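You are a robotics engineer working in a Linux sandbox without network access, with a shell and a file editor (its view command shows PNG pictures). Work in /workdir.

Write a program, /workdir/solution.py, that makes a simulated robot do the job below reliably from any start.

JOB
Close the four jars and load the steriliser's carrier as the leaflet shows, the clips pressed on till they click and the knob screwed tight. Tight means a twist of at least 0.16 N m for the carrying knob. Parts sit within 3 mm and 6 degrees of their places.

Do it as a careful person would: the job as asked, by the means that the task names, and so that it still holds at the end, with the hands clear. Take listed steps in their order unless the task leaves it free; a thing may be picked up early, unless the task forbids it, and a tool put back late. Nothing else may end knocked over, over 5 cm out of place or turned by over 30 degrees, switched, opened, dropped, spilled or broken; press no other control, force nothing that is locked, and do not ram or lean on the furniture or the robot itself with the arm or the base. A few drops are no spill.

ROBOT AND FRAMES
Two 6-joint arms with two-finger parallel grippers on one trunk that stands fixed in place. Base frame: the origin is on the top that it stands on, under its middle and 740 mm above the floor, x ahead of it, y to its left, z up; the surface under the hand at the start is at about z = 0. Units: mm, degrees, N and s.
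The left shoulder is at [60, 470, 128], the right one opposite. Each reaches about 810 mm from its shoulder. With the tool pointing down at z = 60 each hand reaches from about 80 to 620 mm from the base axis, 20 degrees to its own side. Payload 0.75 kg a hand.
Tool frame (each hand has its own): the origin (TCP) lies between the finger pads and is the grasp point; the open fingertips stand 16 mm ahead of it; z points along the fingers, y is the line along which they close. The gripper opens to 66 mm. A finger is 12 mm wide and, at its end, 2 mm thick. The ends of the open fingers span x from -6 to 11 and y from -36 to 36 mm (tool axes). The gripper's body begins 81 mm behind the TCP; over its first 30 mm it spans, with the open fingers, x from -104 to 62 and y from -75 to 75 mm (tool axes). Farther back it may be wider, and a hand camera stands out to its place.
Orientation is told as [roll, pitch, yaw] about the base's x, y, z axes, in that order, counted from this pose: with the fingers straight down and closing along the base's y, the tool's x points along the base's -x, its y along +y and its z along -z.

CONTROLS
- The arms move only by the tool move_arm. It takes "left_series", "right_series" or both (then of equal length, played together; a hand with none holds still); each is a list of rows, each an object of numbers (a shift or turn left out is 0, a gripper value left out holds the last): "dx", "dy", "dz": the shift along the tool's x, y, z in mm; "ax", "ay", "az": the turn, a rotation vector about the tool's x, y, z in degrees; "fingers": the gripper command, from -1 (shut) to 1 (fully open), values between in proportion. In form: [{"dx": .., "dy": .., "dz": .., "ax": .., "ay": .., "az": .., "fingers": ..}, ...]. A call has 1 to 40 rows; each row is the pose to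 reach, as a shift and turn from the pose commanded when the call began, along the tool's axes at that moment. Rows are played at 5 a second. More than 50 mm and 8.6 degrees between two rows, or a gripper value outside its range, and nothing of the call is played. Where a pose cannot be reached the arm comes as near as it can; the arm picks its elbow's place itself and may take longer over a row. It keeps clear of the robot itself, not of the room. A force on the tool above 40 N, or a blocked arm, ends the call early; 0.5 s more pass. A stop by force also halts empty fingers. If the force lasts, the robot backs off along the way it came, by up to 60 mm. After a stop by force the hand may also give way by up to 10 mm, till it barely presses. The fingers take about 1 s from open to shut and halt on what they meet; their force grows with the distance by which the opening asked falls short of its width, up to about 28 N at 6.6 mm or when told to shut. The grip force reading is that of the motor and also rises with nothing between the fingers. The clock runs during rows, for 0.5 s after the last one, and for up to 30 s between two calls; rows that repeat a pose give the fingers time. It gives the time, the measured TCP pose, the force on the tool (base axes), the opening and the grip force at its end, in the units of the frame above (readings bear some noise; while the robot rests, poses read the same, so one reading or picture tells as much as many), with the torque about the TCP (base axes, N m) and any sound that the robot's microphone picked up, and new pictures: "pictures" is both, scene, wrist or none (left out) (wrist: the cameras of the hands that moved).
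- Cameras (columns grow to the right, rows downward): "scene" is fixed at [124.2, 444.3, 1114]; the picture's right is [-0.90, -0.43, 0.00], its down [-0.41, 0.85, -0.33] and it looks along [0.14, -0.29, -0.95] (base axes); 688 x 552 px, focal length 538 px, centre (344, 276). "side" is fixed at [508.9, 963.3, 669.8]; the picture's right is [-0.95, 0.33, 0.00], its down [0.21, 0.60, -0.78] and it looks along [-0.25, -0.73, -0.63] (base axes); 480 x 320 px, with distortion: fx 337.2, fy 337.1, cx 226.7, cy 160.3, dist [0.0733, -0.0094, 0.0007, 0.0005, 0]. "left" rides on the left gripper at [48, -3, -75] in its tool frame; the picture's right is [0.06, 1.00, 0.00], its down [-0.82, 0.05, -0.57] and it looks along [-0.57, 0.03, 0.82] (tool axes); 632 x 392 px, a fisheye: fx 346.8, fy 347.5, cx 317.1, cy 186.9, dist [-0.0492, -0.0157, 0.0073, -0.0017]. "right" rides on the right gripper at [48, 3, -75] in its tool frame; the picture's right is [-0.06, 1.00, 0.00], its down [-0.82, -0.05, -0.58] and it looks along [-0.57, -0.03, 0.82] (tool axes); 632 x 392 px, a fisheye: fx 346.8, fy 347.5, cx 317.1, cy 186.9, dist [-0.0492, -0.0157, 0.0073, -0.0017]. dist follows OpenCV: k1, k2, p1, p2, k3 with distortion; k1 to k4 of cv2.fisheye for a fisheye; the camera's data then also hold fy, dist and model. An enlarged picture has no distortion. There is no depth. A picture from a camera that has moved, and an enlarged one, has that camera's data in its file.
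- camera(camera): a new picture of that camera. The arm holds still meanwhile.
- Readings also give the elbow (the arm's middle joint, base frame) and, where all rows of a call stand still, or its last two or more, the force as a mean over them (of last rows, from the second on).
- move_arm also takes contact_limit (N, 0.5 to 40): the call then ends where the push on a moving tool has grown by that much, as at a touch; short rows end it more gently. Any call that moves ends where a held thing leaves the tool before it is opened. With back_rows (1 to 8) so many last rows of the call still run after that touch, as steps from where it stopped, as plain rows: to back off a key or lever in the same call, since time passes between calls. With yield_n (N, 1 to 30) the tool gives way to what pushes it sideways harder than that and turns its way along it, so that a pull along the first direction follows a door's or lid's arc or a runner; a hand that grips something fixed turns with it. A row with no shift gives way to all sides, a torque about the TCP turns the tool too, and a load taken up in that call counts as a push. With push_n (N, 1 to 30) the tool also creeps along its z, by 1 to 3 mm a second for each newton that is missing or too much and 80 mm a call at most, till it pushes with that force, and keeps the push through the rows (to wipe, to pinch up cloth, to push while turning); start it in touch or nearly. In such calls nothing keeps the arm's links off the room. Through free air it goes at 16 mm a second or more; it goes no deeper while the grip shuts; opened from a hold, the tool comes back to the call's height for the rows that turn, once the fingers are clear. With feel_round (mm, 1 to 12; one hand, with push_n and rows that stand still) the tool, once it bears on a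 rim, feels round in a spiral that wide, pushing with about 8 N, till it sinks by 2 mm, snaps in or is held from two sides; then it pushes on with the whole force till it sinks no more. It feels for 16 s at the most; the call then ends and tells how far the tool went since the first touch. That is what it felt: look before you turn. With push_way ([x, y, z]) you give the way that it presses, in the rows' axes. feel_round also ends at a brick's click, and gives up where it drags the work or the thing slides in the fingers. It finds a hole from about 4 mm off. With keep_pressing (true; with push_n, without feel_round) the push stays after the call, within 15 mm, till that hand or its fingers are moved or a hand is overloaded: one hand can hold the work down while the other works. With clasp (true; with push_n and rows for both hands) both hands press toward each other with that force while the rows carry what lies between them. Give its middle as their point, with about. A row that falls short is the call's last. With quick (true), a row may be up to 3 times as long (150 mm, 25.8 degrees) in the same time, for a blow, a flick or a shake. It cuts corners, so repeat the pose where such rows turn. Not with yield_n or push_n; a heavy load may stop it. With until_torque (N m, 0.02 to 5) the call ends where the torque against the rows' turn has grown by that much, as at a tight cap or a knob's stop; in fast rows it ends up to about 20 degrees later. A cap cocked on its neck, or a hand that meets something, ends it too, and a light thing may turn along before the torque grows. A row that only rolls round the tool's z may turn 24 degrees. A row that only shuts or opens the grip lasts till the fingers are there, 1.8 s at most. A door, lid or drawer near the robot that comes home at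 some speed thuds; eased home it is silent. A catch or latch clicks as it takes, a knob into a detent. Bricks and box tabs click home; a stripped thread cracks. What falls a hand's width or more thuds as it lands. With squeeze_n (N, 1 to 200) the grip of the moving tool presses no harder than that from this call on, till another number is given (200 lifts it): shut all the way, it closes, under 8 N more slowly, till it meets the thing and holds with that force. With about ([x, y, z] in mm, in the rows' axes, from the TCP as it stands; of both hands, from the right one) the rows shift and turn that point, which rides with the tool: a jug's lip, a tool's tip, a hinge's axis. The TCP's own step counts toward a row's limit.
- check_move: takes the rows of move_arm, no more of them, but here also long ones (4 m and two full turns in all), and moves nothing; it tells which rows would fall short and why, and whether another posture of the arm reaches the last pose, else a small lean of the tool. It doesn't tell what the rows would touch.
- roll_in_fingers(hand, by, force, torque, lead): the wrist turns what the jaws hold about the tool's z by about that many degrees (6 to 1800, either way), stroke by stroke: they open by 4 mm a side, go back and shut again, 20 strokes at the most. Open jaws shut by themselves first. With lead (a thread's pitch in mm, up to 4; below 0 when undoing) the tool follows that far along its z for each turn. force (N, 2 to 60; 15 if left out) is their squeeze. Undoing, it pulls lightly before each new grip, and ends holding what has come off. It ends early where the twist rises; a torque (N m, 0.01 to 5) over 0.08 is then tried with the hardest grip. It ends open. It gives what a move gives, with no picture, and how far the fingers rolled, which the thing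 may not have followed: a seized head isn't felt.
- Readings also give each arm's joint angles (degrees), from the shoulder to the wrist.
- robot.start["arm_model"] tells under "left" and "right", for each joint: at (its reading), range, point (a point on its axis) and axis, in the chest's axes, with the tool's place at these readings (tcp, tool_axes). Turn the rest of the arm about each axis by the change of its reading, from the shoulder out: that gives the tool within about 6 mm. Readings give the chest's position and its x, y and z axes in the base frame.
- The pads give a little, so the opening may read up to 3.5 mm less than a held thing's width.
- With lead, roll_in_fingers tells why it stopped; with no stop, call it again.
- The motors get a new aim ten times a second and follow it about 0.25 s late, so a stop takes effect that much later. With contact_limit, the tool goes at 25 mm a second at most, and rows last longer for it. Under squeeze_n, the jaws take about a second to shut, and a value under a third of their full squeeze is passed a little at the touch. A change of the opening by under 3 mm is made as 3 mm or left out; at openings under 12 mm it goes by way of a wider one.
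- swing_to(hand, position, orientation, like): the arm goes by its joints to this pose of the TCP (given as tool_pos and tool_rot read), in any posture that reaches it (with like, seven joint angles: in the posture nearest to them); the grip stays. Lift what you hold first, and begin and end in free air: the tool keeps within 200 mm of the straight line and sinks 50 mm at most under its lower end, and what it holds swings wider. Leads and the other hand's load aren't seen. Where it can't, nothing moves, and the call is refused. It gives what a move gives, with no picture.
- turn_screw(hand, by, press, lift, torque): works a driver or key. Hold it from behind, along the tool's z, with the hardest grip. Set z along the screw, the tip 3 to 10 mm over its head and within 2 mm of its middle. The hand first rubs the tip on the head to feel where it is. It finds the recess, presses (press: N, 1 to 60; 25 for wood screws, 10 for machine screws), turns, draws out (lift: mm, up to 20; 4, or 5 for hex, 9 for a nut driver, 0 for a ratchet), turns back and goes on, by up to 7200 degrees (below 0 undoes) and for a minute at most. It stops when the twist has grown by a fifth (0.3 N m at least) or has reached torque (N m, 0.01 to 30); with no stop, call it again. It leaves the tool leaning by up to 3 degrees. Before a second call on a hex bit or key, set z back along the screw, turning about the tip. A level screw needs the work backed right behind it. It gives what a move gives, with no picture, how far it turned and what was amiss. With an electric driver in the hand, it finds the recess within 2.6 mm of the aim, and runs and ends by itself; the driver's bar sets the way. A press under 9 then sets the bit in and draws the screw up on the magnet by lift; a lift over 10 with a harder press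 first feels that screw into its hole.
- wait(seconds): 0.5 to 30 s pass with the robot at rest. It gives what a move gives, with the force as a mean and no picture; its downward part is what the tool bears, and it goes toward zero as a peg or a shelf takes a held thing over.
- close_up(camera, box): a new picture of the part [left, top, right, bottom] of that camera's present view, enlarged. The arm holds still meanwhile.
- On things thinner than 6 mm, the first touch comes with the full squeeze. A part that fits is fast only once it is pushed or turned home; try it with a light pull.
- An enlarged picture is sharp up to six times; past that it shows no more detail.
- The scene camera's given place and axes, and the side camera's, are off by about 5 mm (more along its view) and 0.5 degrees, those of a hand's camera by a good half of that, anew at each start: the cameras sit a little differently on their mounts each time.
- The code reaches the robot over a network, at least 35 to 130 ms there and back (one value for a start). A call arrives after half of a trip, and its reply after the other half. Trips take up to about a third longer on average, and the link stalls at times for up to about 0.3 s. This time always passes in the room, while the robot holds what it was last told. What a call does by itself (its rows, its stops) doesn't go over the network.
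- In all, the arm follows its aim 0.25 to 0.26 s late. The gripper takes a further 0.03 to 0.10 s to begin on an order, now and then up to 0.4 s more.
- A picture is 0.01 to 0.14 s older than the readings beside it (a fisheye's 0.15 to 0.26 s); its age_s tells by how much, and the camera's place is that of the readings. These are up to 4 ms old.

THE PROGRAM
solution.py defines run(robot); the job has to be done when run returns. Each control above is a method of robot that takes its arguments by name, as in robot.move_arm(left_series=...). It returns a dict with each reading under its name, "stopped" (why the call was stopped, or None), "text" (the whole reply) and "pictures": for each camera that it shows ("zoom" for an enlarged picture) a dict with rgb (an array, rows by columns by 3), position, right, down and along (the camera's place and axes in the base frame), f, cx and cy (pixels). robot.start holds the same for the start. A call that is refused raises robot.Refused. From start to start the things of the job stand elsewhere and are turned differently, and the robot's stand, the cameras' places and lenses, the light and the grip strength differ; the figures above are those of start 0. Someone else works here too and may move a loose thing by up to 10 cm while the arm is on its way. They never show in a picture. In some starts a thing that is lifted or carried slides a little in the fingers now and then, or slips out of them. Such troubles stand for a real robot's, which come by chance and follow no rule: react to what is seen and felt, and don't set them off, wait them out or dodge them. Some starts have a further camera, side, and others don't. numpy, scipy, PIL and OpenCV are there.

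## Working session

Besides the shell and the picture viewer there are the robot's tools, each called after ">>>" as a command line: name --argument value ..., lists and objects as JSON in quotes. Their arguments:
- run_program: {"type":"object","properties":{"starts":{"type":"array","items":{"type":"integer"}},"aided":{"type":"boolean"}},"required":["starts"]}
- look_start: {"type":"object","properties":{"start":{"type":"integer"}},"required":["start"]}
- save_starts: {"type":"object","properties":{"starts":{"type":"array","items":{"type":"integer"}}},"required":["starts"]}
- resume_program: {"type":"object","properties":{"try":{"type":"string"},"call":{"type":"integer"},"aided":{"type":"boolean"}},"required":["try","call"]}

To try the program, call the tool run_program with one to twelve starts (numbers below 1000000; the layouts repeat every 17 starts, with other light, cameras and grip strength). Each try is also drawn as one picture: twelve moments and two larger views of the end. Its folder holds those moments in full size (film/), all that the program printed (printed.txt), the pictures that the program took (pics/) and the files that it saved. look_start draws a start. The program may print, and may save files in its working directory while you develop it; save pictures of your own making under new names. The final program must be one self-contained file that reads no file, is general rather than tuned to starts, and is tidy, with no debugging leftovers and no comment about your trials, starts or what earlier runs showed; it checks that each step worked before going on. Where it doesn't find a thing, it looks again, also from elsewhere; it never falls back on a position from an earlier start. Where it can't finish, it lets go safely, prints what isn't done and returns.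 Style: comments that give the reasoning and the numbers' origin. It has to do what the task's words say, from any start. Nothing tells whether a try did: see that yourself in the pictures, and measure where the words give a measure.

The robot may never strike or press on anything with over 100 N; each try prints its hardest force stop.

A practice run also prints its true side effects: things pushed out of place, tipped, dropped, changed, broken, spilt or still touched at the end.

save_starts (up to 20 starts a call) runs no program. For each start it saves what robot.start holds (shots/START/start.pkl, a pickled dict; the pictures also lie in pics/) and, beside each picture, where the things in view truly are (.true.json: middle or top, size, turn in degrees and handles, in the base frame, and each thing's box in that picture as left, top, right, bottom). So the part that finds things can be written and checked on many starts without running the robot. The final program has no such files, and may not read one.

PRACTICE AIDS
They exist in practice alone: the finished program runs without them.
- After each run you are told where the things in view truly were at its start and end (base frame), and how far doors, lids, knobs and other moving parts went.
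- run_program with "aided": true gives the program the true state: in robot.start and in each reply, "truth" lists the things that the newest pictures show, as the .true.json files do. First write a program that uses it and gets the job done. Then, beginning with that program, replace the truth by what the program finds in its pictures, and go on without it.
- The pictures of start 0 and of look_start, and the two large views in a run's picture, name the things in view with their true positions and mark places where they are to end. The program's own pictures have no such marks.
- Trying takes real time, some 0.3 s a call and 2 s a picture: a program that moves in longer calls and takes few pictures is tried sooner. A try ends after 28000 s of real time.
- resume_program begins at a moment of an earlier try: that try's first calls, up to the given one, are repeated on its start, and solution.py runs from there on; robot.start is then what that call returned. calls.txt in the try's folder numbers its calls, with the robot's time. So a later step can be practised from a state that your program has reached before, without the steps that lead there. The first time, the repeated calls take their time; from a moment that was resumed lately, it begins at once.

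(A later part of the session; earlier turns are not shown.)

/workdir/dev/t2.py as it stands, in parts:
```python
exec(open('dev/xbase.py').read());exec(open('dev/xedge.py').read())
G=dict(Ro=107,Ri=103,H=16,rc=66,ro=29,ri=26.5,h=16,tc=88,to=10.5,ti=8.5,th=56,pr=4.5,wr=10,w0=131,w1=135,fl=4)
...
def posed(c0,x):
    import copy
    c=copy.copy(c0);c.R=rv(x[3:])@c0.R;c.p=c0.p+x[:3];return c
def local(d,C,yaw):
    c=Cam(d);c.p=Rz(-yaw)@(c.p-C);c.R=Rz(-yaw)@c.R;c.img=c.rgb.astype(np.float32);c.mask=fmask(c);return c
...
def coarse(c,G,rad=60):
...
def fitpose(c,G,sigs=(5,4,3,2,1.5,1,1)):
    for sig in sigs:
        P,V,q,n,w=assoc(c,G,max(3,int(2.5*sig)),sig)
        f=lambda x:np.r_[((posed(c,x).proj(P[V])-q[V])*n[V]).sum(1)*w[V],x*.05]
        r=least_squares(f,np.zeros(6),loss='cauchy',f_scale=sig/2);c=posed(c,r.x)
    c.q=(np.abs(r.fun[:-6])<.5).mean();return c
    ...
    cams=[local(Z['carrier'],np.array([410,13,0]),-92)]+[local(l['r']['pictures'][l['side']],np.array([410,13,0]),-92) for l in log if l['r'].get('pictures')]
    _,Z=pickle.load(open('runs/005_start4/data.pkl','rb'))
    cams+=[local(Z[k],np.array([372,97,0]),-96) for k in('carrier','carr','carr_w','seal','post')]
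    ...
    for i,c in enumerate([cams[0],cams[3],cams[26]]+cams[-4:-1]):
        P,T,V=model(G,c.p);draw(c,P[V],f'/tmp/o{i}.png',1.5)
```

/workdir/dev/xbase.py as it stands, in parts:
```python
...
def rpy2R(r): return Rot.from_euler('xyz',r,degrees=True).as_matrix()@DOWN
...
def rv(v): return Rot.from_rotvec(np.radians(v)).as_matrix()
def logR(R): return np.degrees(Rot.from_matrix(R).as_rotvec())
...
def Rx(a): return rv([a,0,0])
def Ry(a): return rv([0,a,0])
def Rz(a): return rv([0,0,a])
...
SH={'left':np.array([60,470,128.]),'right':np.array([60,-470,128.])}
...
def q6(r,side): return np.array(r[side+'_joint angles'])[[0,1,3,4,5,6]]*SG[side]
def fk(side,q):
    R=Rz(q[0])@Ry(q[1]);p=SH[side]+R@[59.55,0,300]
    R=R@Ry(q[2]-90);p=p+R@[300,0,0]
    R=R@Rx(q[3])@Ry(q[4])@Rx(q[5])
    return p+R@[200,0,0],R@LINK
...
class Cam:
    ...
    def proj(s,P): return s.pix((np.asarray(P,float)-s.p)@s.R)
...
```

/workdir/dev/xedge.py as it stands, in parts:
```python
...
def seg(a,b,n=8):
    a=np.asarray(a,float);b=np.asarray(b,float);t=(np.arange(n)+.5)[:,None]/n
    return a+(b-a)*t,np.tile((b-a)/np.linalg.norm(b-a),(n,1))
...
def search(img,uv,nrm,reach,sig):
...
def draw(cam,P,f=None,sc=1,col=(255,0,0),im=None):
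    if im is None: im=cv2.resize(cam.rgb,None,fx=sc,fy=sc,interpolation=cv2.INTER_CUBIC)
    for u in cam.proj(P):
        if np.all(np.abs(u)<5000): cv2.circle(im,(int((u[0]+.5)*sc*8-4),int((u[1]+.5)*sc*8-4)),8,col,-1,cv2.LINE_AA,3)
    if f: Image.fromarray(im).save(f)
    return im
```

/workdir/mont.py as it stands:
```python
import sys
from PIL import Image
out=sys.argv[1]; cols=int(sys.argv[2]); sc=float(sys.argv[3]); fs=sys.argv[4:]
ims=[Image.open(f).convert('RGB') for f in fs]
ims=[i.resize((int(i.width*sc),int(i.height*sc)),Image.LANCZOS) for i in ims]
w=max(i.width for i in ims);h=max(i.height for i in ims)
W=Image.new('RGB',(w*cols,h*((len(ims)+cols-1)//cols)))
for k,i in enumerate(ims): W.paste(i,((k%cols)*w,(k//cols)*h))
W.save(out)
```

View /tmp/a.png

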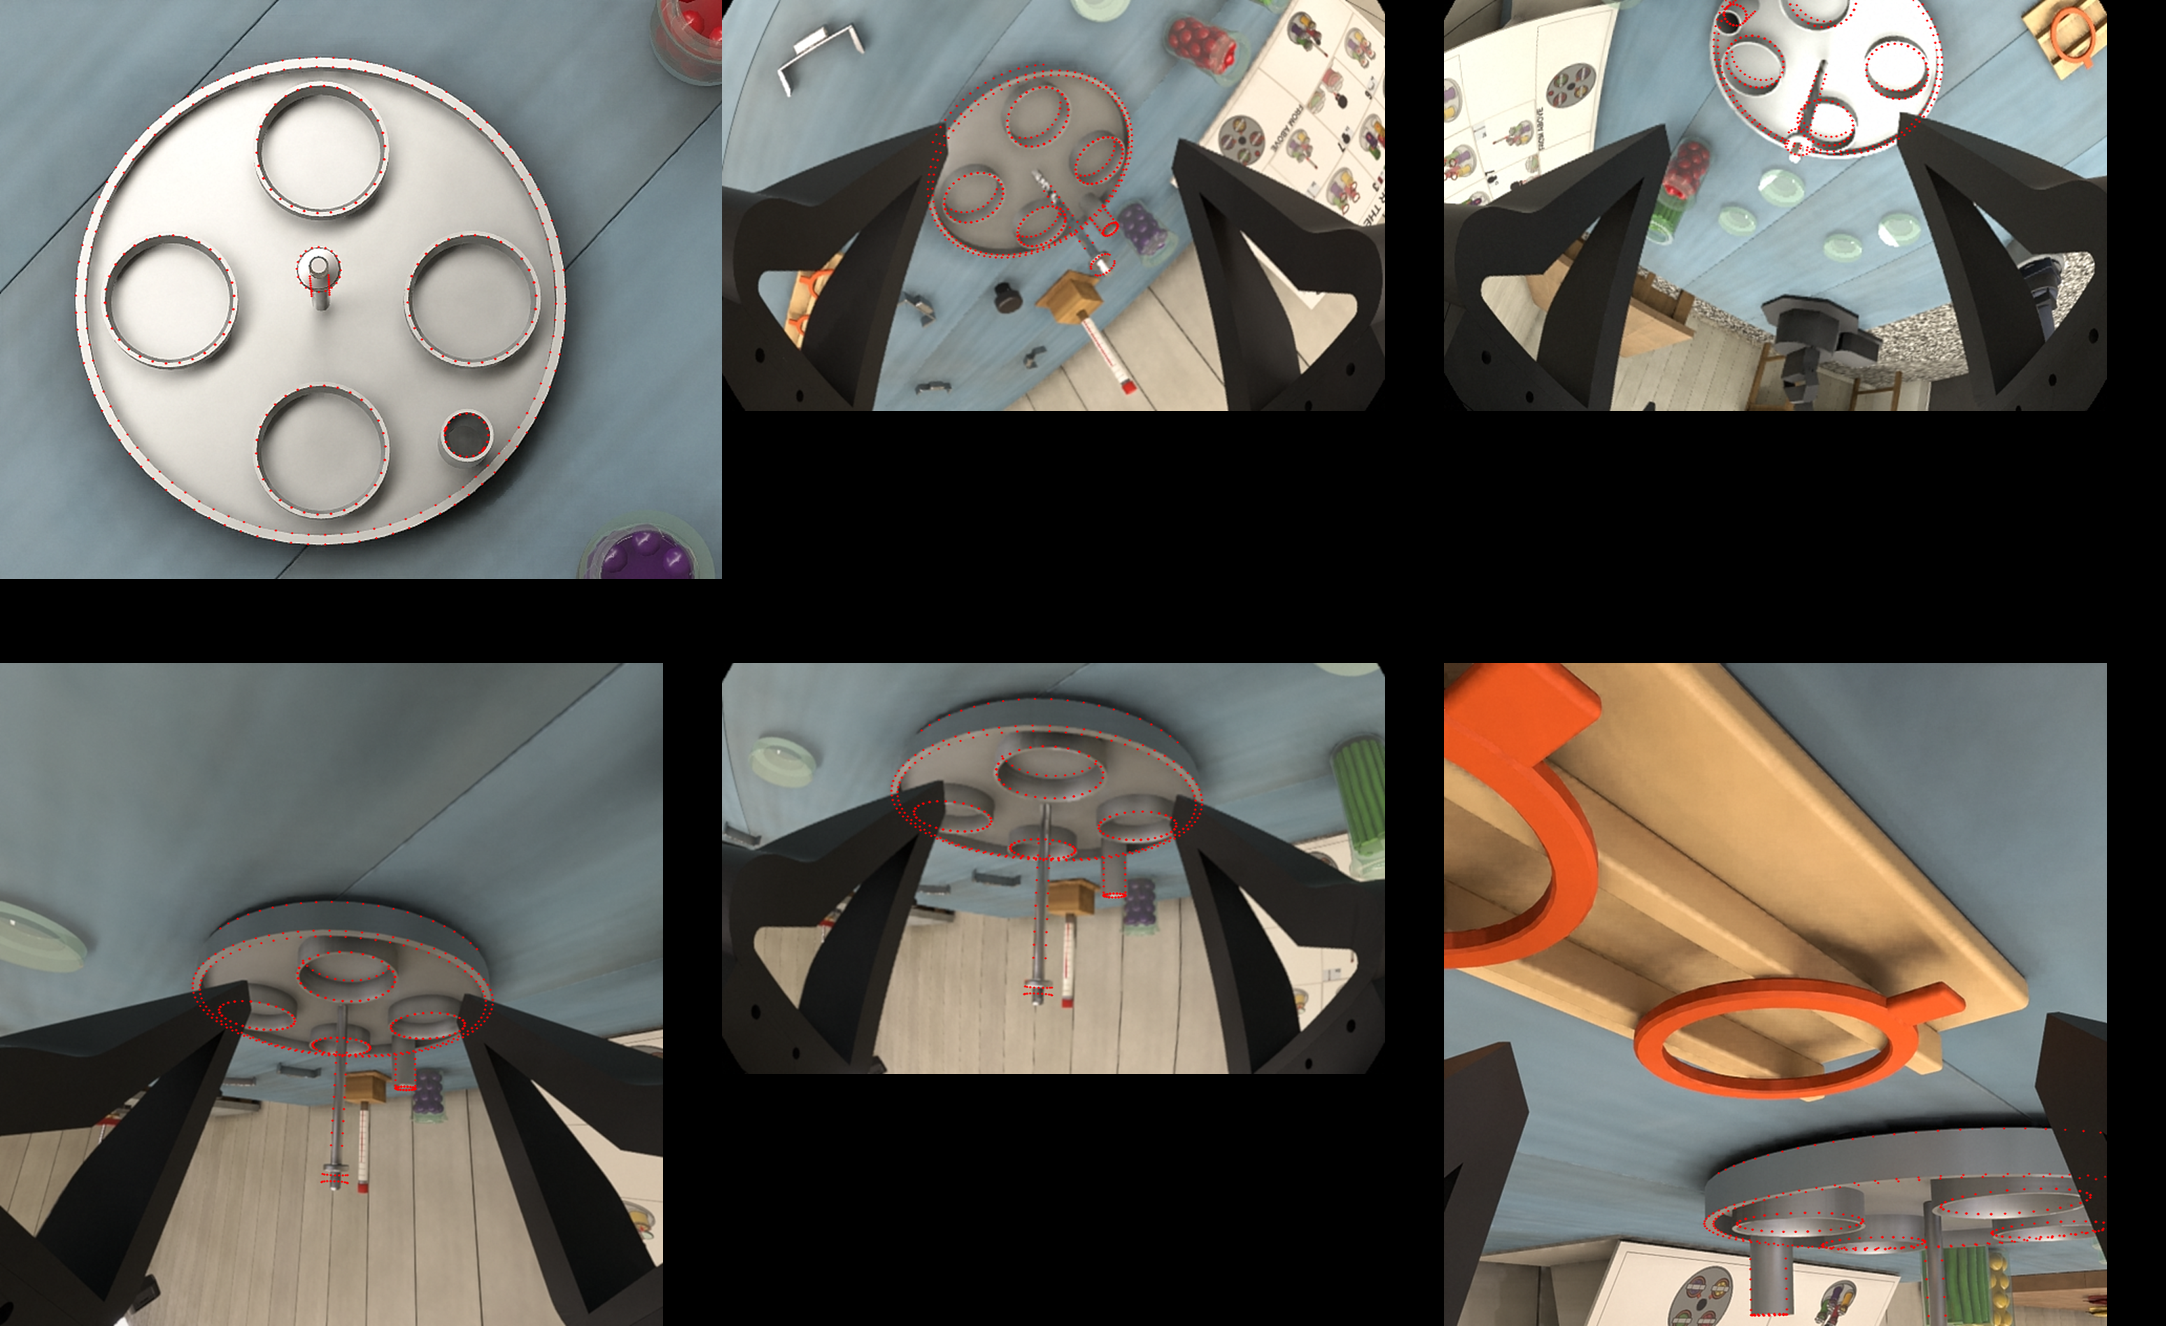

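```bash
cd /workdir; cat > dev/t3.py <<'E'
__name__='x'
exec(open('dev/t2.py').read())
G.update(Ri=103,H=16,rc=66,ro=29,ri=27,h=18,tc=88,to=10.5,ti=8.7,th=56,pr=4,wr=9.5,w0=129,w1=133,fl=4)
log,Z,st=pickle.load(open('runs/006_start7/data.pkl','rb'))
C=np.array([410,13,0]);yaw=-92;out=[]
rng=np.random.default_rng(0)
for l in log:
    if not l['r'].get('pictures'): continue
    side=l['side'];c0=local(l['r']['pictures'][side],C,yaw);best=None
    for k in range(5):
        x=np.r_[rng.normal(0,6,3),0,0,0]+np.r_[0,0,0,c0.R[:,2]*rng.normal(0,2.5)]
        c=fitpose(coarse(posed(c0,x*(k>0)),G,45),G)
        if best is None or c.q>best.q: best=c
    c=best;p=Rz(yaw)@c.p+C;R=Rz(yaw)@c.R
    out.append(dict(side=side,q=q6(l['r'],side),p=p,R=R,cam=Cam(l['r']['pictures'][side]),r={k:v for k,v in l['r'].items() if k!='pictures'},qual=c.q,cmd=(l['p'],l['R'])))
    o=out[-1];Rt=rpy2R(l['r'][side+'_tool_rot']);pt=np.array(l['r'][side+'_tool_pos']);D=R@o['cam'].R.T
    tcp=p+D@(pt-o['cam'].p);o['cam'].rgb=None
    az=o['q'][0]
    print(side[0],np.round(o['q']).astype(int),'tcp(rad,tan,z)',np.round(Rz(-az)@(tcp-pt),1),'rot',np.round(Rz(-az)@logR(D),1),round(c.q,2))
for o in out: o['cam']=(o['cam'].p,o['cam'].R)
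pickle.dump(out,open('/tmp/tour7.pkl','wb'))
E
time python3 dev/t3.py
```

```text
l [-44  26  46  -4  90 122] tcp(rad,tan,z) [-3.3  5.1 -8.7] rot [-0.9  2.7  4.2] 0.59
l [-58  16  82  14  65  87] tcp(rad,tan,z) [-3.6  6.6 -8.4] rot [-1.   2.   5.2] 0.57
l [-77  17  75  26  93 -20] tcp(rad,tan,z) [-7.4  4.4 -7.7] rot [-0.5  0.3  5.1] 0.63
l [-60  16  60  -2  94 -51] tcp(rad,tan,z) [-3.5  3.8 -7.8] rot [-1.5  2.6  3.9] 0.65
l [-28   0  98 -20  58 102] tcp(rad,tan,z) [ -2.3   2.6 -10.2] rot [-2.   3.5  3.3] 0.55
l [-42  34  31  -2 113  98] tcp(rad,tan,z) [-3.4  3.7 -6.1] rot [0.5 2.9 4.2] 0.56
l [-64  20  65   6  88 -90] tcp(rad,tan,z) [-1.9  5.3 -6.7] rot [-1.6  1.9  4.5] 0.71
l [ -67   34   42   14   80 -142] tcp(rad,tan,z) [-3.   7.6 -9.5] rot [-2.4  0.7  4.6] 0.57
l [-32  29  47 -20  91 139] tcp(rad,tan,z) [-1.8  5.4 -9.1] rot [-0.6  3.6  3.4] 0.55
l [-64  15  61   8  98 -38] tcp(rad,tan,z) [-3.2  2.8 -7.4] rot [-1.2  2.1  4.6] 0.64
l [-52 -10 104   0  67 -24] tcp(rad,tan,z) [-3.1  3.4 -8.4] rot [-2.2  2.5  4. ] 0.63
l [ -60   28   59   -3   73 -103] tcp(rad,tan,z) [ -3.4   3.4 -10.1] rot [-1.6  2.   3.3] 0.66
l [ -65   24   53    0   81 -104] tcp(rad,tan,z) [-3.6  5.  -9.4] rot [-2.3  1.9  3.4] 0.67
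l [-62  26  58   3  96 -51] tcp(rad,tan,z) [-4.1  3.3 -7.4] rot [-0.7  2.1  4.4] 0.68
l [-66   8  81   0  72 -97] tcp(rad,tan,z) [-2.4  5.4 -8.1] rot [-2.4  2.1  4. ] 0.7
l [-51  14  70 -12  89 -39] tcp(rad,tan,z) [-3.   2.6 -7.1] rot [-1.2  3.3  3.6] 0.63
l [-48  34  48 -16  86 -68] tcp(rad,tan,z) [-3.3  2.  -7.8] rot [-1.4  3.1  4.1] 0.71
l [-60  37  40  -2 107 -60] tcp(rad,tan,z) [-4.7  3.7 -7. ] rot [-0.3  2.4  4.1] 0.65
l [-47  -8 108  -8  55  34] tcp(rad,tan,z) [ -3.8   2.8 -10.6] rot [-2.4  3.1  3.7] 0.61
l [-65 -10 106  22  64  22] tcp(rad,tan,z) [ -6.    6.1 -10.4] rot [-2.  1.  5.] 0.63
l [-68  38  35  12  99 -79] tcp(rad,tan,z) [-3.5  4.6 -8.5] rot [-1.6  1.2  4.8] 0.66
l [-37  16  67  -2  73 145] tcp(rad,tan,z) [-1.1  4.8 -9.8] rot [-1.6  2.2  4.1] 0.61
r [  60   35   44  -12   85 -132] tcp(rad,tan,z) [ 6.4  2.9 -4.6] rot [ 3.7 -1.2 -2.6] 0.57
r [ 61  14  76 -23  75 -62] tcp(rad,tan,z) [ 5.1  6.4 -4.7] rot [ 2.7 -2.4 -2.7] 0.64
r [55 20 65 -4 90 20] tcp(rad,tan,z) [ 3.3  3.6 -4.9] rot [ 2.  -1.9 -3.9] 0.63
r [ 43  39  29   9  99 -88] tcp(rad,tan,z) [ 2.2  6.5 -2.4] rot [ 2.5 -1.3 -3.3] 0.58
r [ 34  22  57  27 105 -20] tcp(rad,tan,z) [ 3.9  2.8 -2.7] rot [ 1.7 -0.4 -3.7] 0.59
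r [ 49  11  84  14  69 -18] tcp(rad,tan,z) [ 4.3  1.9 -1.9] rot [ 2.7 -1.1 -4.1] 0.62
r [ 70  29  40 -26 109 -36] tcp(rad,tan,z) [ 6.6  2.3 -5.3] rot [ 1.8 -2.6 -1.9] 0.64
r [ 44  21  60  12  73 158] tcp(rad,tan,z) [ 1.1  6.5 -0.7] rot [ 2.7 -0.4 -3.3] 0.63
r [ 51  44  28   7 111  21] tcp(rad,tan,z) [ 2.4  0.3 -5.3] rot [ 1.8 -1.5 -2.4] 0.68
r [57 14 66  5 94  2] tcp(rad,tan,z) [ 4.9  2.4 -3.3] rot [ 2.2 -1.3 -3.3] 0.65
r [ 71  33  48 -11  90 128] tcp(rad,tan,z) [ 1.5  4.3 -5.6] rot [ 2.5 -1.6 -3.2] 0.68
r [ 74 -11 115 -27  55  14] tcp(rad,tan,z) [ 2.9  5.5 -4.2] rot [ 3.1 -2.7 -3. ] 0.62
r [ 80  47  31 -31 114  18] tcp(rad,tan,z) [ 3.8  1.1 -8.2] rot [ 0.9 -2.9 -1.9] 0.65
r [ 61  11  84 -28  68 -79] tcp(rad,tan,z) [ 4.2  6.5 -5.7] rot [ 3.  -2.5 -2.4] 0.65
r [54 14 77 -4 80 -1] tcp(rad,tan,z) [ 3.4  3.6 -4.6] rot [ 2.2 -2.  -3.8] 0.65
r [ 48  11  79   9  80 -25] tcp(rad,tan,z) [ 4.3  2.9 -3. ] rot [ 2.5 -1.4 -3.9] 0.66
r [ 56  23  50  13 104  46] tcp(rad,tan,z) [ 2.5  1.8 -3.9] rot [ 1.9 -0.9 -3. ] 0.62
r [ 73  11  78 -11  85  26] tcp(rad,tan,z) [ 3.5  3.6 -4.9] rot [ 2.1 -2.2 -3.2] 0.65
r [ 36  31  39  19 117 -20] tcp(rad,tan,z) [ 3.5  3.5 -4.8] rot [ 1.5 -0.9 -3.4] 0.57
r [ 67  23  56  -4  87 126] tcp(rad,tan,z) [ 1.9  3.9 -3.3] rot [ 2.9 -1.2 -3.2] 0.69
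r [ 56  30  53  -1 100  -1] tcp(rad,tan,z) [ 4.1  4.5 -5.8] rot [ 1.6 -1.9 -4. ] 0.62
r [ 60  24  58  -1  73 137] tcp(rad,tan,z) [-1.9  4.3 -4.7] rot [ 3.  -1.4 -2.2] 0.74
real	0m22.228s
user	0m21.972s
sys	0m0.476s
```

```bash
cd /workdir; cat > dev/t4.py <<'E'
exec(open('dev/xbase.py').read())
from scipy.optimize import least_squares
np.set_printoptions(suppress=True,linewidth=200,precision=2)
D=pickle.load(open('/tmp/tour7.pkl','rb'))
def grav(side,q):
    m=[.8,.45,.5,.35,.75]
    R=Rz(q[0]);ax=[R[:,2]];pt=[SH[side]]
    R=R@Ry(q[1]);ax.append(R[:,1]);pt.append(SH[side]);e=SH[side]+R@[59.55,0,300];c1=SH[side]+R@[20,0,210]
    R=R@Ry(q[2]-90);ax.append(R[:,1]);pt.append(e);w=e+R@[300,0,0];c2=e+R@[110,0,0];c3=e+R@[250,0,0]
    R=R@Rx(q[3]);ax.append(R[:,0]);pt.append(w);R=R@Ry(q[4]);ax.append(R[:,1]);pt.append(w);c4=w+R@[46,0,10]
    R=R@Rx(q[5]);ax.append(R[:,0]);pt.append(w);c5=w+R@[100,0,15]
    cs=[c1,c2,c3,c4,c5];first=[0,0,1,2,3,4]
    return np.array([sum(np.cross(cs[k]-pt[j],[0,0,-9.81e-3*m[k]])@ax[j] for k in range(first[j],5)) for j in range(6)])
for use in (['off','cam'],['off','cam','g'],['off','cam','g','base'],['off','cam','g','base','len']):
  for side in('left','right'):
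    d=[o for o in D if o['side']==side]
    Tc=[(rpy2R(o['r'][side+'_tool_rot']).T@(o['cam'][0]-o['r'][side+'_tool_pos']),rpy2R(o['r'][side+'_tool_rot']).T@o['cam'][1]) for o in d]
    pc=np.mean([t[0] for t in Tc],0);Rc=Tc[0][1];Gv=[grav(side,o['q']) for o in d]
    def f(x,full=False):
        r=[]
        for o,g in zip(d,Gv):
            p,R=fk(side,o['q']+x[:6]+x[12:18]*g*('g' in use))
            if 'base' in use: p=rv(x[21:24])@(p-SH[side])+SH[side]+x[18:21];R=rv(x[21:24])@R
            P=p+R@(pc+x[6:9]);RR=R@rv(x[9:12])@Rc
            C=np.array([410,13,20]);Dm=o['R']@RR.T
            r.append(np.r_[o['p']+Dm@(C-P)-C,logR(Dm)*2])
        r=np.array(r)
        return r if full else np.r_[r.ravel(),x[:6]/8,x[6:9]/(3 if 'len' not in use else 10),x[9:12]/.5,x[12:18]/3,x[18:21]/5,x[21:24]/1]
    s=least_squares(f,np.zeros(24),loss='soft_l1');r=f(s.x,True);x=s.x
    print(use,side,'rms',np.sqrt((r**2).mean(0))/[1,1,1,2,2,2],'\n   off',x[:6],'cam',x[6:12],'g',x[12:18],'base',x[18:])
print(np.std(Gv,0),np.mean(Gv,0))
E
python3 dev/t4.py
```

```text
['off', 'cam'] left rms [0.7  0.58 0.77 0.22 0.27 0.3 ] 
   off [ 0.66  0.65 -0.41 -0.41  1.85 -3.91] cam [ 0.05 -0.72  3.46  0.23  0.45  0.  ] g [0. 0. 0. 0. 0. 0.] base [0. 0. 0. 0. 0. 0.]
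['off', 'cam'] right rms [0.64 0.65 0.8  0.41 0.49 0.38] 
   off [-0.32  0.29  0.41  1.94 -1.56  3.31] cam [ 0.58 -1.   -0.1   0.17 -0.66  0.03] g [0. 0. 0. 0. 0. 0.] base [0. 0. 0. 0. 0. 0.]
['off', 'cam', 'g'] left rms [0.48 0.51 0.44 0.26 0.2  0.28] 
   off [ 0.69  1.32 -1.98 -0.44  2.09 -3.88] cam [ 0.41 -0.37  3.04  0.29  0.4  -0.01] g [ 0.   -0.04  0.21 -0.18  0.23 -0.5 ] base [0. 0. 0. 0. 0. 0.]
['off', 'cam', 'g'] right rms [0.67 0.55 0.5  0.29 0.34 0.36] 
   off [-0.3  -1.2   0.36  1.89 -1.68  3.28] cam [-1.12 -1.13  3.46  0.12 -0.45  0.04] g [-0.    0.08  0.12  0.85 -0.02 -1.1 ] base [0. 0. 0. 0. 0. 0.]
['off', 'cam', 'g', 'base'] left rms [0.35 0.3  0.37 0.17 0.17 0.26] 
   off [ 0.21  0.07 -0.85 -0.44  2.25 -4.28] cam [ 0.72 -0.75  1.06  0.32  0.4   0.  ] g [ 0.    0.01  0.12 -0.   -0.09 -0.87] base [ 6.1  -0.54 -3.68  0.12  0.08  0.  ]
['off', 'cam', 'g', 'base'] right rms [0.39 0.28 0.47 0.17 0.27 0.35] 
   off [-0.54 -0.47 -1.08  1.92 -1.58  3.09] cam [-1.34 -1.44  0.43  0.14 -0.36  0.04] g [ 0.    0.01  0.19 -0.2  -0.1  -0.34] base [-4.61 -2.17 -2.89 -0.59  0.34 -0.01]
['off', 'cam', 'g', 'base', 'len'] left rms [0.35 0.31 0.36 0.18 0.17 0.26] 
   off [ 0.21  0.13 -0.84 -0.44  2.2  -4.26] cam [ 0.66 -0.83  1.92  0.31  0.39 -0.01] g [-0.    0.01  0.12  0.12  0.03 -0.84] base [ 5.98 -0.37 -2.83  0.06  0.04  0.  ]
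['off', 'cam', 'g', 'base', 'len'] right rms [0.4  0.27 0.47 0.17 0.28 0.35] 
   off [-0.55 -0.42 -1.09  1.92 -1.61  3.1 ] cam [-1.47 -1.52  0.87  0.13 -0.35  0.01] g [-0.    0.01  0.19 -0.13 -0.05 -0.36] base [-4.77 -2.24 -2.47 -0.54  0.3  -0.01]
[0.   1.32 0.2  0.23 0.1  0.03] [ 0.    9.14  5.05  0.04  0.21 -0.  ]
```

```bash
cd /workdir
cat > dev/t5.py <<'E'
exec(open('dev/xbase.py').read());exec(open('dev/xedge.py').read())
_,Z=pickle.load(open('runs/005_start4/data.pkl','rb'))
def crop(name,box,sc,f):
    im=Image.fromarray(Z[name]['rgb']).crop(box).resize((int((box[2]-box[0])*sc),int((box[3]-box[1])*sc)),Image.BICUBIC)
    a=np.array(im).astype(float);lo,hi=np.percentile(a,[1,99]);a=np.clip((a-lo)/(hi-lo)*255,0,255).astype(np.uint8)
    for x in range((box[0]//20+1)*20,box[2],20):
        cv2.line(a,(int((x+.5-box[0])*sc),0),(int((x+.5-box[0])*sc),8),(255,0,0),1);cv2.putText(a,str(x),(int((x-box[0])*sc)-12,20),0,.4,(255,255,0))
    for y in range((box[1]//20+1)*20,box[3],20):
        cv2.line(a,(0,int((y+.5-box[1])*sc)),(8,int((y+.5-box[1])*sc)),(255,0,0),1);cv2.putText(a,str(y),(10,int((y-box[1])*sc)+4),0,.4,(255,255,0))
    Image.fromarray(a).save(f)
crop('jar',(165,340,445,490),3.4,'/tmp/o0.png');crop('lid',(180,280,510,445),2.9,'/tmp/o1.png');crop('jar2',(180,320,460,490),3.4,'/tmp/o2.png');crop('clip',(210,195,500,365),3.3,'/tmp/o3.png')
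for k in('jar','lid','knob','post','clip','seal','jar2'): c=Cam(Z[k]);print(k,c.f,c.c,c.p,c.R[:,2])
E
python3 dev/t5.py; python3 mont.py /tmp/a.png 2 1 /tmp/o[0-3].png
```

```text
jar [602. 602.] [308.6 453.9] [318.4 359.7  96.6] [ 0.9335601  -0.34522693 -0.09635309]
lid [755.2 755.2] [321.8 460.6] [ 146.6 -107.6   47.3] [ 0.27514325  0.95671708 -0.0948083 ]
knob [886.3 886.3] [325.3 477.6] [ 324.6 -422.3   51.5] [ 0.98713863  0.13058999 -0.09221488]
post [1315.9 1315.9] [328.5 419. ] [267.3 216.2 162. ] [ 0.6651841  -0.74039827 -0.09664639]
clip [667.5 667.5] [308.5 399.8] [ 392.1 -222.3   97.4] [ 0.71530205  0.48211824 -0.50587052]
seal [740.2 740.2] [313.3 501. ] [ 214.3 -238.9   80. ] [ 0.58438164  0.79102964 -0.18102542]
jar2 [599.4 599.4] [316.1 459.5] [343.2 422.8 150.6] [ 0.89647369 -0.10543792 -0.43036935]
```

View /tmp/a.png

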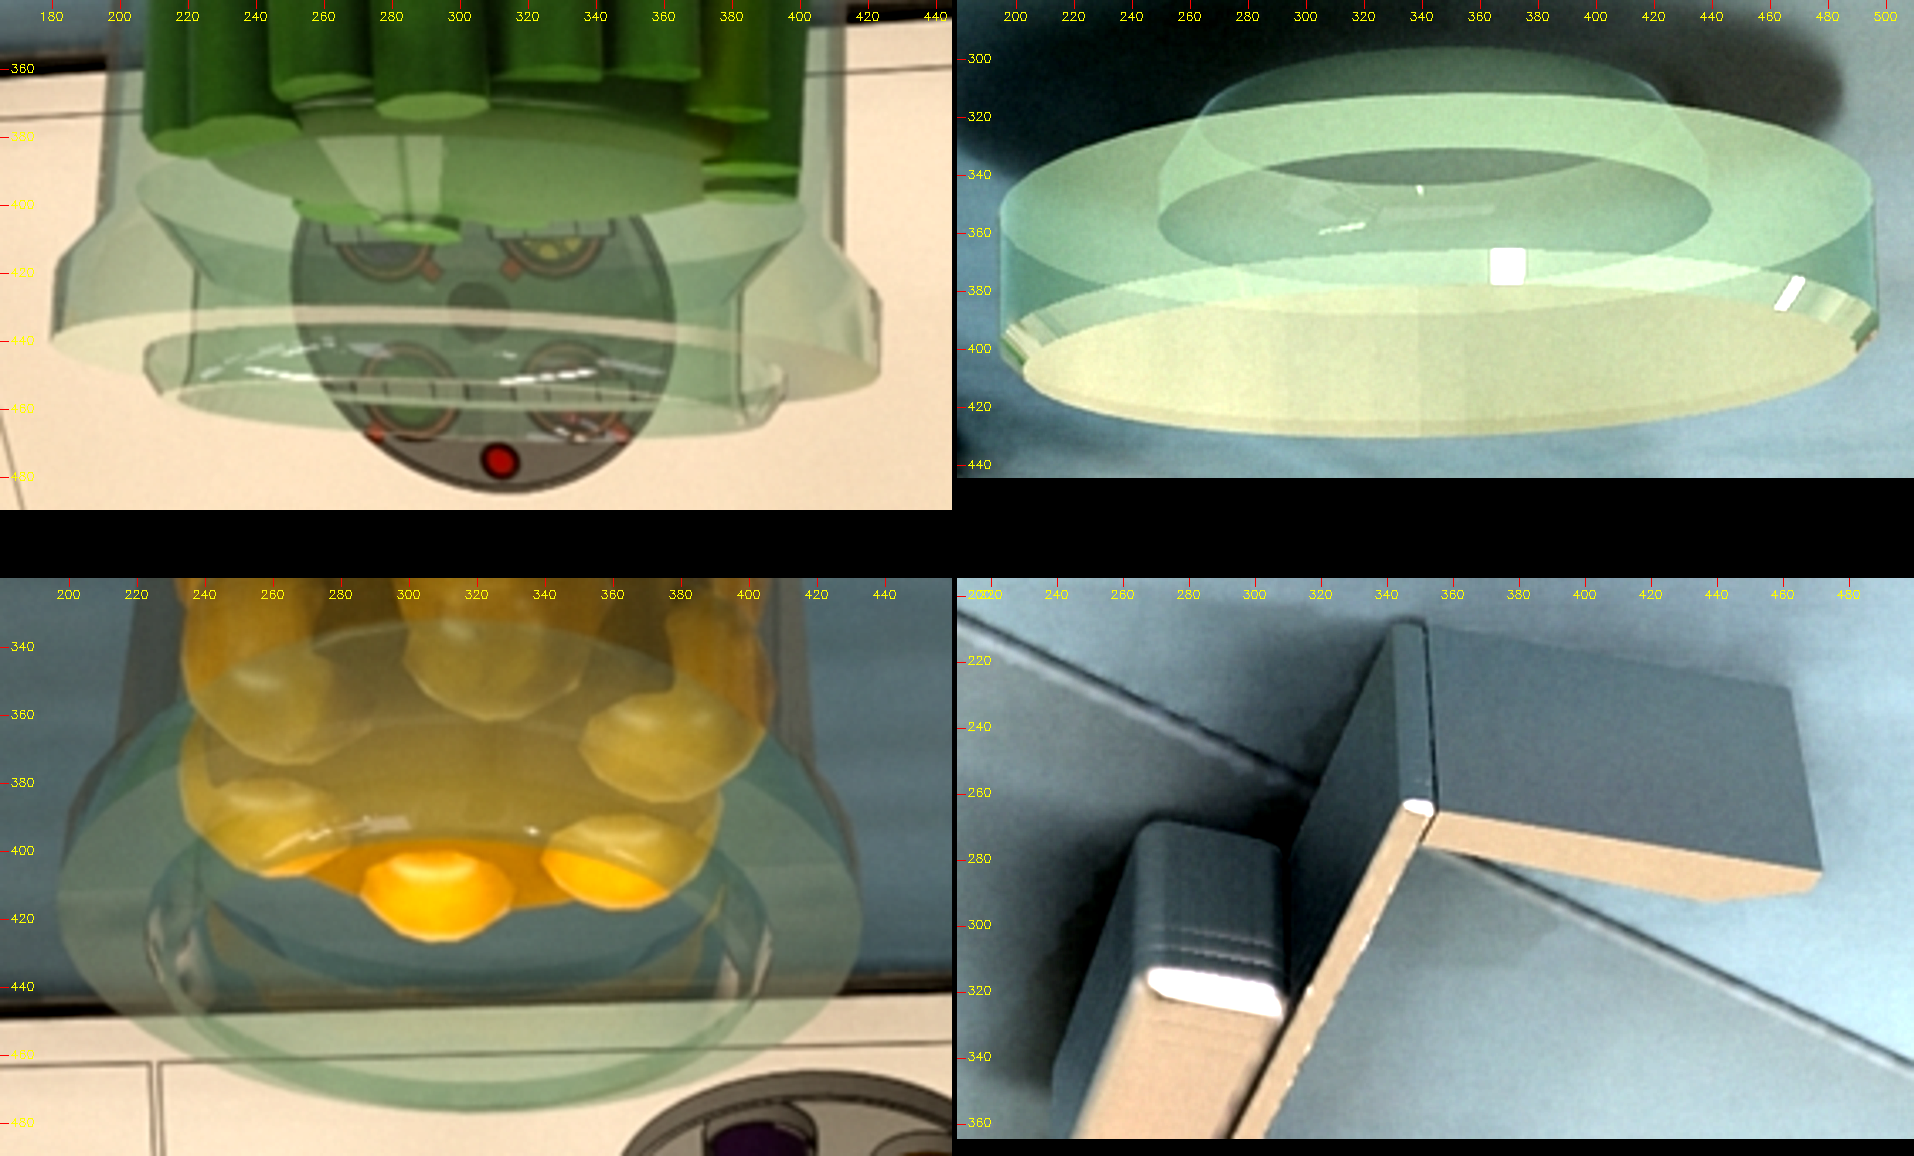

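```bash
cd /workdir
cat > dev/t6.py <<'E'
exec(open('dev/xbase.py').read());exec(open('dev/xedge.py').read())
import copy
np.set_printoptions(suppress=True,linewidth=200,precision=2)
V=[]
def tool(d,side,pic,w,key):
    c=Cam(pic);Rt=rpy2R(d[side+'_tool_rot']);c.p=Rt.T@(c.p-d[side+'_tool_pos']);c.R=Rt.T@c.R;c.img=c.rgb.astype(np.float32);c.w=w;c.key=key;V.append(c)
for s in range(17):
    d=pickle.load(open(f'shots/{s}/start.pkl','rb'))
    for side in('left','right'): tool(d,side,d['pictures'][side],66,(s,side))
log,Z=pickle.load(open('runs/005_start4/data.pkl','rb'))
import glob
c4=[c for c in V if c.key==(4,'right')][0]
for f,w in zip(sorted(glob.glob('runs/004_start4/pics/*right.png'))[2::2],(50.1,33,17.1)):
    c=copy.copy(c4);c.rgb=np.array(Image.open(f).convert('RGB'));c.img=c.rgb.astype(np.float32);c.w=w;V.append(c)
print(np.mean([c.p*[1,1 if c.key[1]=='right' else -1,1] for c in V[:34]],0),np.std([c.p*[1,1 if c.key[1]=='right' else -1,1] for c in V[:34]],0))
# x of tip edge ends, slope of the inner edge, outer edge
g=np.array([5.,-5,-20.5,2,22,17.,16])
def model(g,w):
    o=[]
    for s in(1,-1):
        y=s*w/2
        o+=[seg([g[0]-1,y,16],[g[1]+1,y,16],6),seg([g[1],y,16],[g[2],y,-40],16),seg([g[0],y+s*g[3],16],[g[4],y+s*g[5],-20],14)]
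    return np.vstack([a for a,b in o]),np.vstack([b for a,b in o])
def posed(c0,x):
    c=copy.copy(c0);c.R=rv(x[3:])@c0.R;c.p=c0.p+x[:3];return c
keys=sorted({c.key for c in V});X={k:np.zeros(6) for k in keys}
def dark(img): return cv2.merge([np.minimum(img.mean(2),95)]*3)
for c in V: c.img=dark(c.img)
for it,sig in enumerate((14,10,6,4,3,2,1.5,1,1)):
    A=[]
    for c in V:
        cc=posed(c,X[c.key]);P,T=model(g,c.w);uv=cc.proj(P);t=cc.proj(P+.1*T)-uv;t/=np.linalg.norm(t,axis=1,keepdims=True);n=np.c_[t[:,1],-t[:,0]]
        off,st=search(c.img,uv,n,int(2*sig+2),sig);A.append((uv+off[:,None]*n,n,st>10))
    def f(x):
        gg=x[:7];r=[]
        for c,(q,n,m) in zip(V,A):
            i=7+6*keys.index(c.key);r.append(((posed(c,x[i:i+6]).proj(model(gg,c.w)[0])-q)*n).sum(1)*m)
        return np.r_[np.concatenate(r),(x[7:].reshape(-1,6)/[1.5,1.5,1.5,.3,.3,.3]).ravel()*.3,x[6]-16]
    from scipy.sparse import lil_matrix
    N=72;S=lil_matrix((N*len(V)+6*len(keys)+1,7+6*len(keys)));S[:,:7]=1
    for j,c in enumerate(V): i=7+6*keys.index(c.key);S[N*j:N*j+N,i:i+6]=1
    for i in range(6*len(keys)): S[N*len(V)+i,7+i]=1
    r=least_squares(f,np.r_[g,np.concatenate([X[k] for k in keys])],jac_sparsity=S,loss='cauchy',f_scale=max(.5,sig/3),max_nfev=15)
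    g=r.x[:7];X={k:r.x[7+6*i:13+6*i] for i,k in enumerate(keys)};print(g,np.median(np.abs(r.fun[:N*len(V)])))
print(np.mean(list(X.values()),0),np.std(list(X.values()),0));print(X[(7,'left')],X[(7,'right')])
act=np.array([(c.p+X[c.key][:3])*[1,1 if c.key[1]=='right' else -1,1] for c in V[:34]]);print('true mount',act.mean(0),act.std(0))
for i,c in enumerate([V[0],V[15],V[-1],V[-2]]): draw(posed(c,X[c.key]),model(g,c.w)[0],f'/tmp/o{i}.png',1.5)
E
time python3 dev/t6.py; python3 mont.py /tmp/a.png 2 1 /tmp/o[0-3].png
```

```text
[ 47.66   2.84 -75.81] [0.84 0.88 0.2 ]
[  7.87   0.36 -10.9    2.06  15.79  17.02  16.  ] 1.5454732150357036
[  8.04  -0.98 -10.49   2.03  15.71  16.6   16.  ] 0.8563533328609967
[  8.08  -1.13 -10.55   2.11  15.77  16.5   16.  ] 0.6533434305281175
[  8.13  -1.22 -10.58   2.14  15.78  16.56  16.  ] 0.5390142547632721
[  8.12  -1.28 -10.58   2.16  15.78  16.55  16.  ] 0.43457853021056403
[  8.15  -1.27 -10.59   2.18  15.77  16.57  16.  ] 0.31149029649821813
[  8.14  -1.3  -10.61   2.18  15.8   16.56  16.  ] 0.25070779043982894
[  8.14  -1.27 -10.6    2.18  15.8   16.56  16.  ] 0.20267164945763438
[  8.15  -1.28 -10.6    2.19  15.82  16.55  16.  ] 0.20047830105427328
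[-0.07 -0.04  0.35  0.02  0.2   0.1 ] [1.11 0.54 0.87 0.7  0.8  0.69]
[ 0.95 -0.38  0.45  0.65  1.04 -0.18] [-1.36 -0.44  0.89  0.44 -0.42  0.04]
true mount [ 47.6    2.66 -75.45] [1.22 0.77 0.84]
real	0m14.515s
user	0m14.046s
sys	0m0.363s
```

View /tmp/a.png

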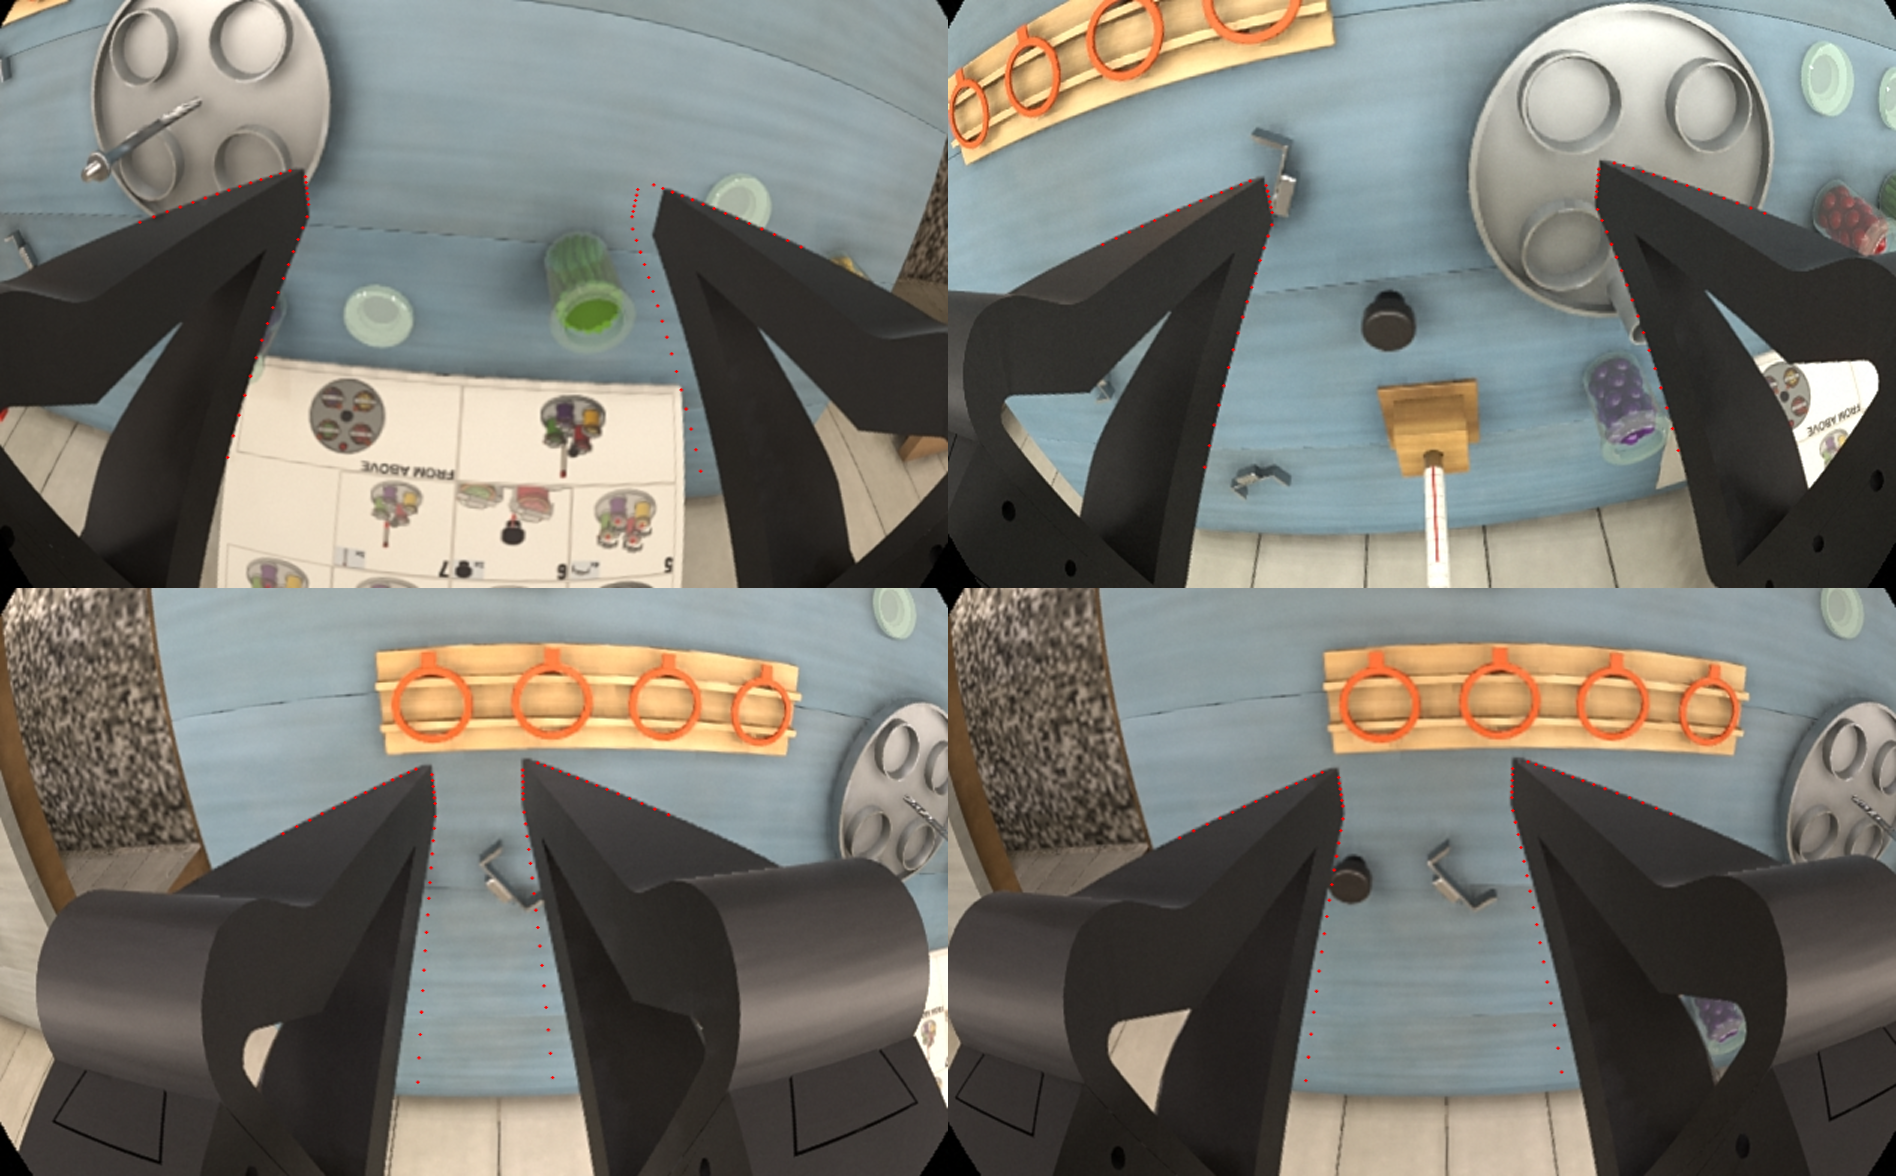

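```bash
cd /workdir; python3 - <<'E'
s=open('dev/t6.py').read()
s=s.replace("g=np.array([5.,-5,-20.5,2,22,17.,16])","g=np.array([8.,-2,-17.5,2,16,16.5,16,4,0])")
s=s.replace("y=s*w/2","y=s*(w/2+g[8])").replace("[g[2],y,-40]","[g[2],y+s*g[7],-40]")
s=s.replace("x[:7]","x[:9]").replace("7+6*","9+6*").replace("x[7:]","x[9:]").replace("S[:,:7]","S[:,:9]").replace("7+i]","9+i]").replace("13+6*i","15+6*i")
s=s.replace("(14,10,6,4,3,2,1.5,1,1)","(20,14,10,6,4,3,2,1.5,1,1)")
s=s.replace("off,st=search(c.img,uv,n,int(2*sig+2),sig)","off,st=search(c.img if sig<3 else c.bin,uv,n,int(2*sig+2),sig)")
s=s.replace("for c in V: c.img=dark(c.img)","for c in V:\n    c.img=dark(c.img);m=cv2.morphologyEx((c.img[...,0]<80).astype(np.uint8),cv2.MORPH_CLOSE,np.ones((3,3)));m=cv2.morphologyEx(m,cv2.MORPH_OPEN,np.ones((3,3)));c.bin=cv2.merge([cv2.GaussianBlur(m*np.float32(60),(0,0),1)]*3)")
s=s.replace("for i,c in enumerate([V[0]","print(np.round([np.median(np.abs(r.fun[N*j:N*j+N])) for j in range(len(V))],2))\nfor i,c in enumerate([V[0]")
open('dev/t6.py','w').write(s)
E
time python3 dev/t6.py | tail -9; python3 mont.py /tmp/a.png 2 0.8 /tmp/o[0-3].png
```

```text
[  8.18  -1.74 -18.63   1.79  15.98  15.28  16.     3.93   0.34] 0.4571467214481067
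[  8.2   -1.68 -18.64   1.81  15.96  15.26  16.     3.97   0.4 ] 0.32416902281743587
[  8.21  -1.71 -18.68   1.82  15.96  15.23  16.     4.     0.41] 0.27409805000705983
[  8.21  -1.7  -18.68   1.84  15.96  15.21  16.     4.03   0.4 ] 0.22752642018290076
[  8.2   -1.71 -18.69   1.85  15.98  15.2   16.     4.07   0.39] 0.20903637728205976
[ 0.05 -0.01  0.05 -0.01  0.22  0.05] [1.28 0.6  0.87 0.6  0.77 0.58]
[ 1.1  -0.53 -0.22  0.6   1.07 -0.16] [-1.14 -0.14  0.41  0.5  -0.48  0.15]
true mount [ 47.71   2.71 -75.76] [1.31 0.81 0.84]
[0.1  0.11 0.11 0.46 0.79 0.3  0.26 0.22 0.12 0.33 0.28 0.05 0.34 0.19 0.16 0.16 0.22 0.2  0.38 0.35 0.19 0.14 0.09 0.12 0.16 0.08 0.28 0.26 0.11 0.07 0.17 0.37 0.28 0.14 0.25 0.26 0.25]
real	0m17.558s
user	0m17.098s
sys	0m0.401s
```

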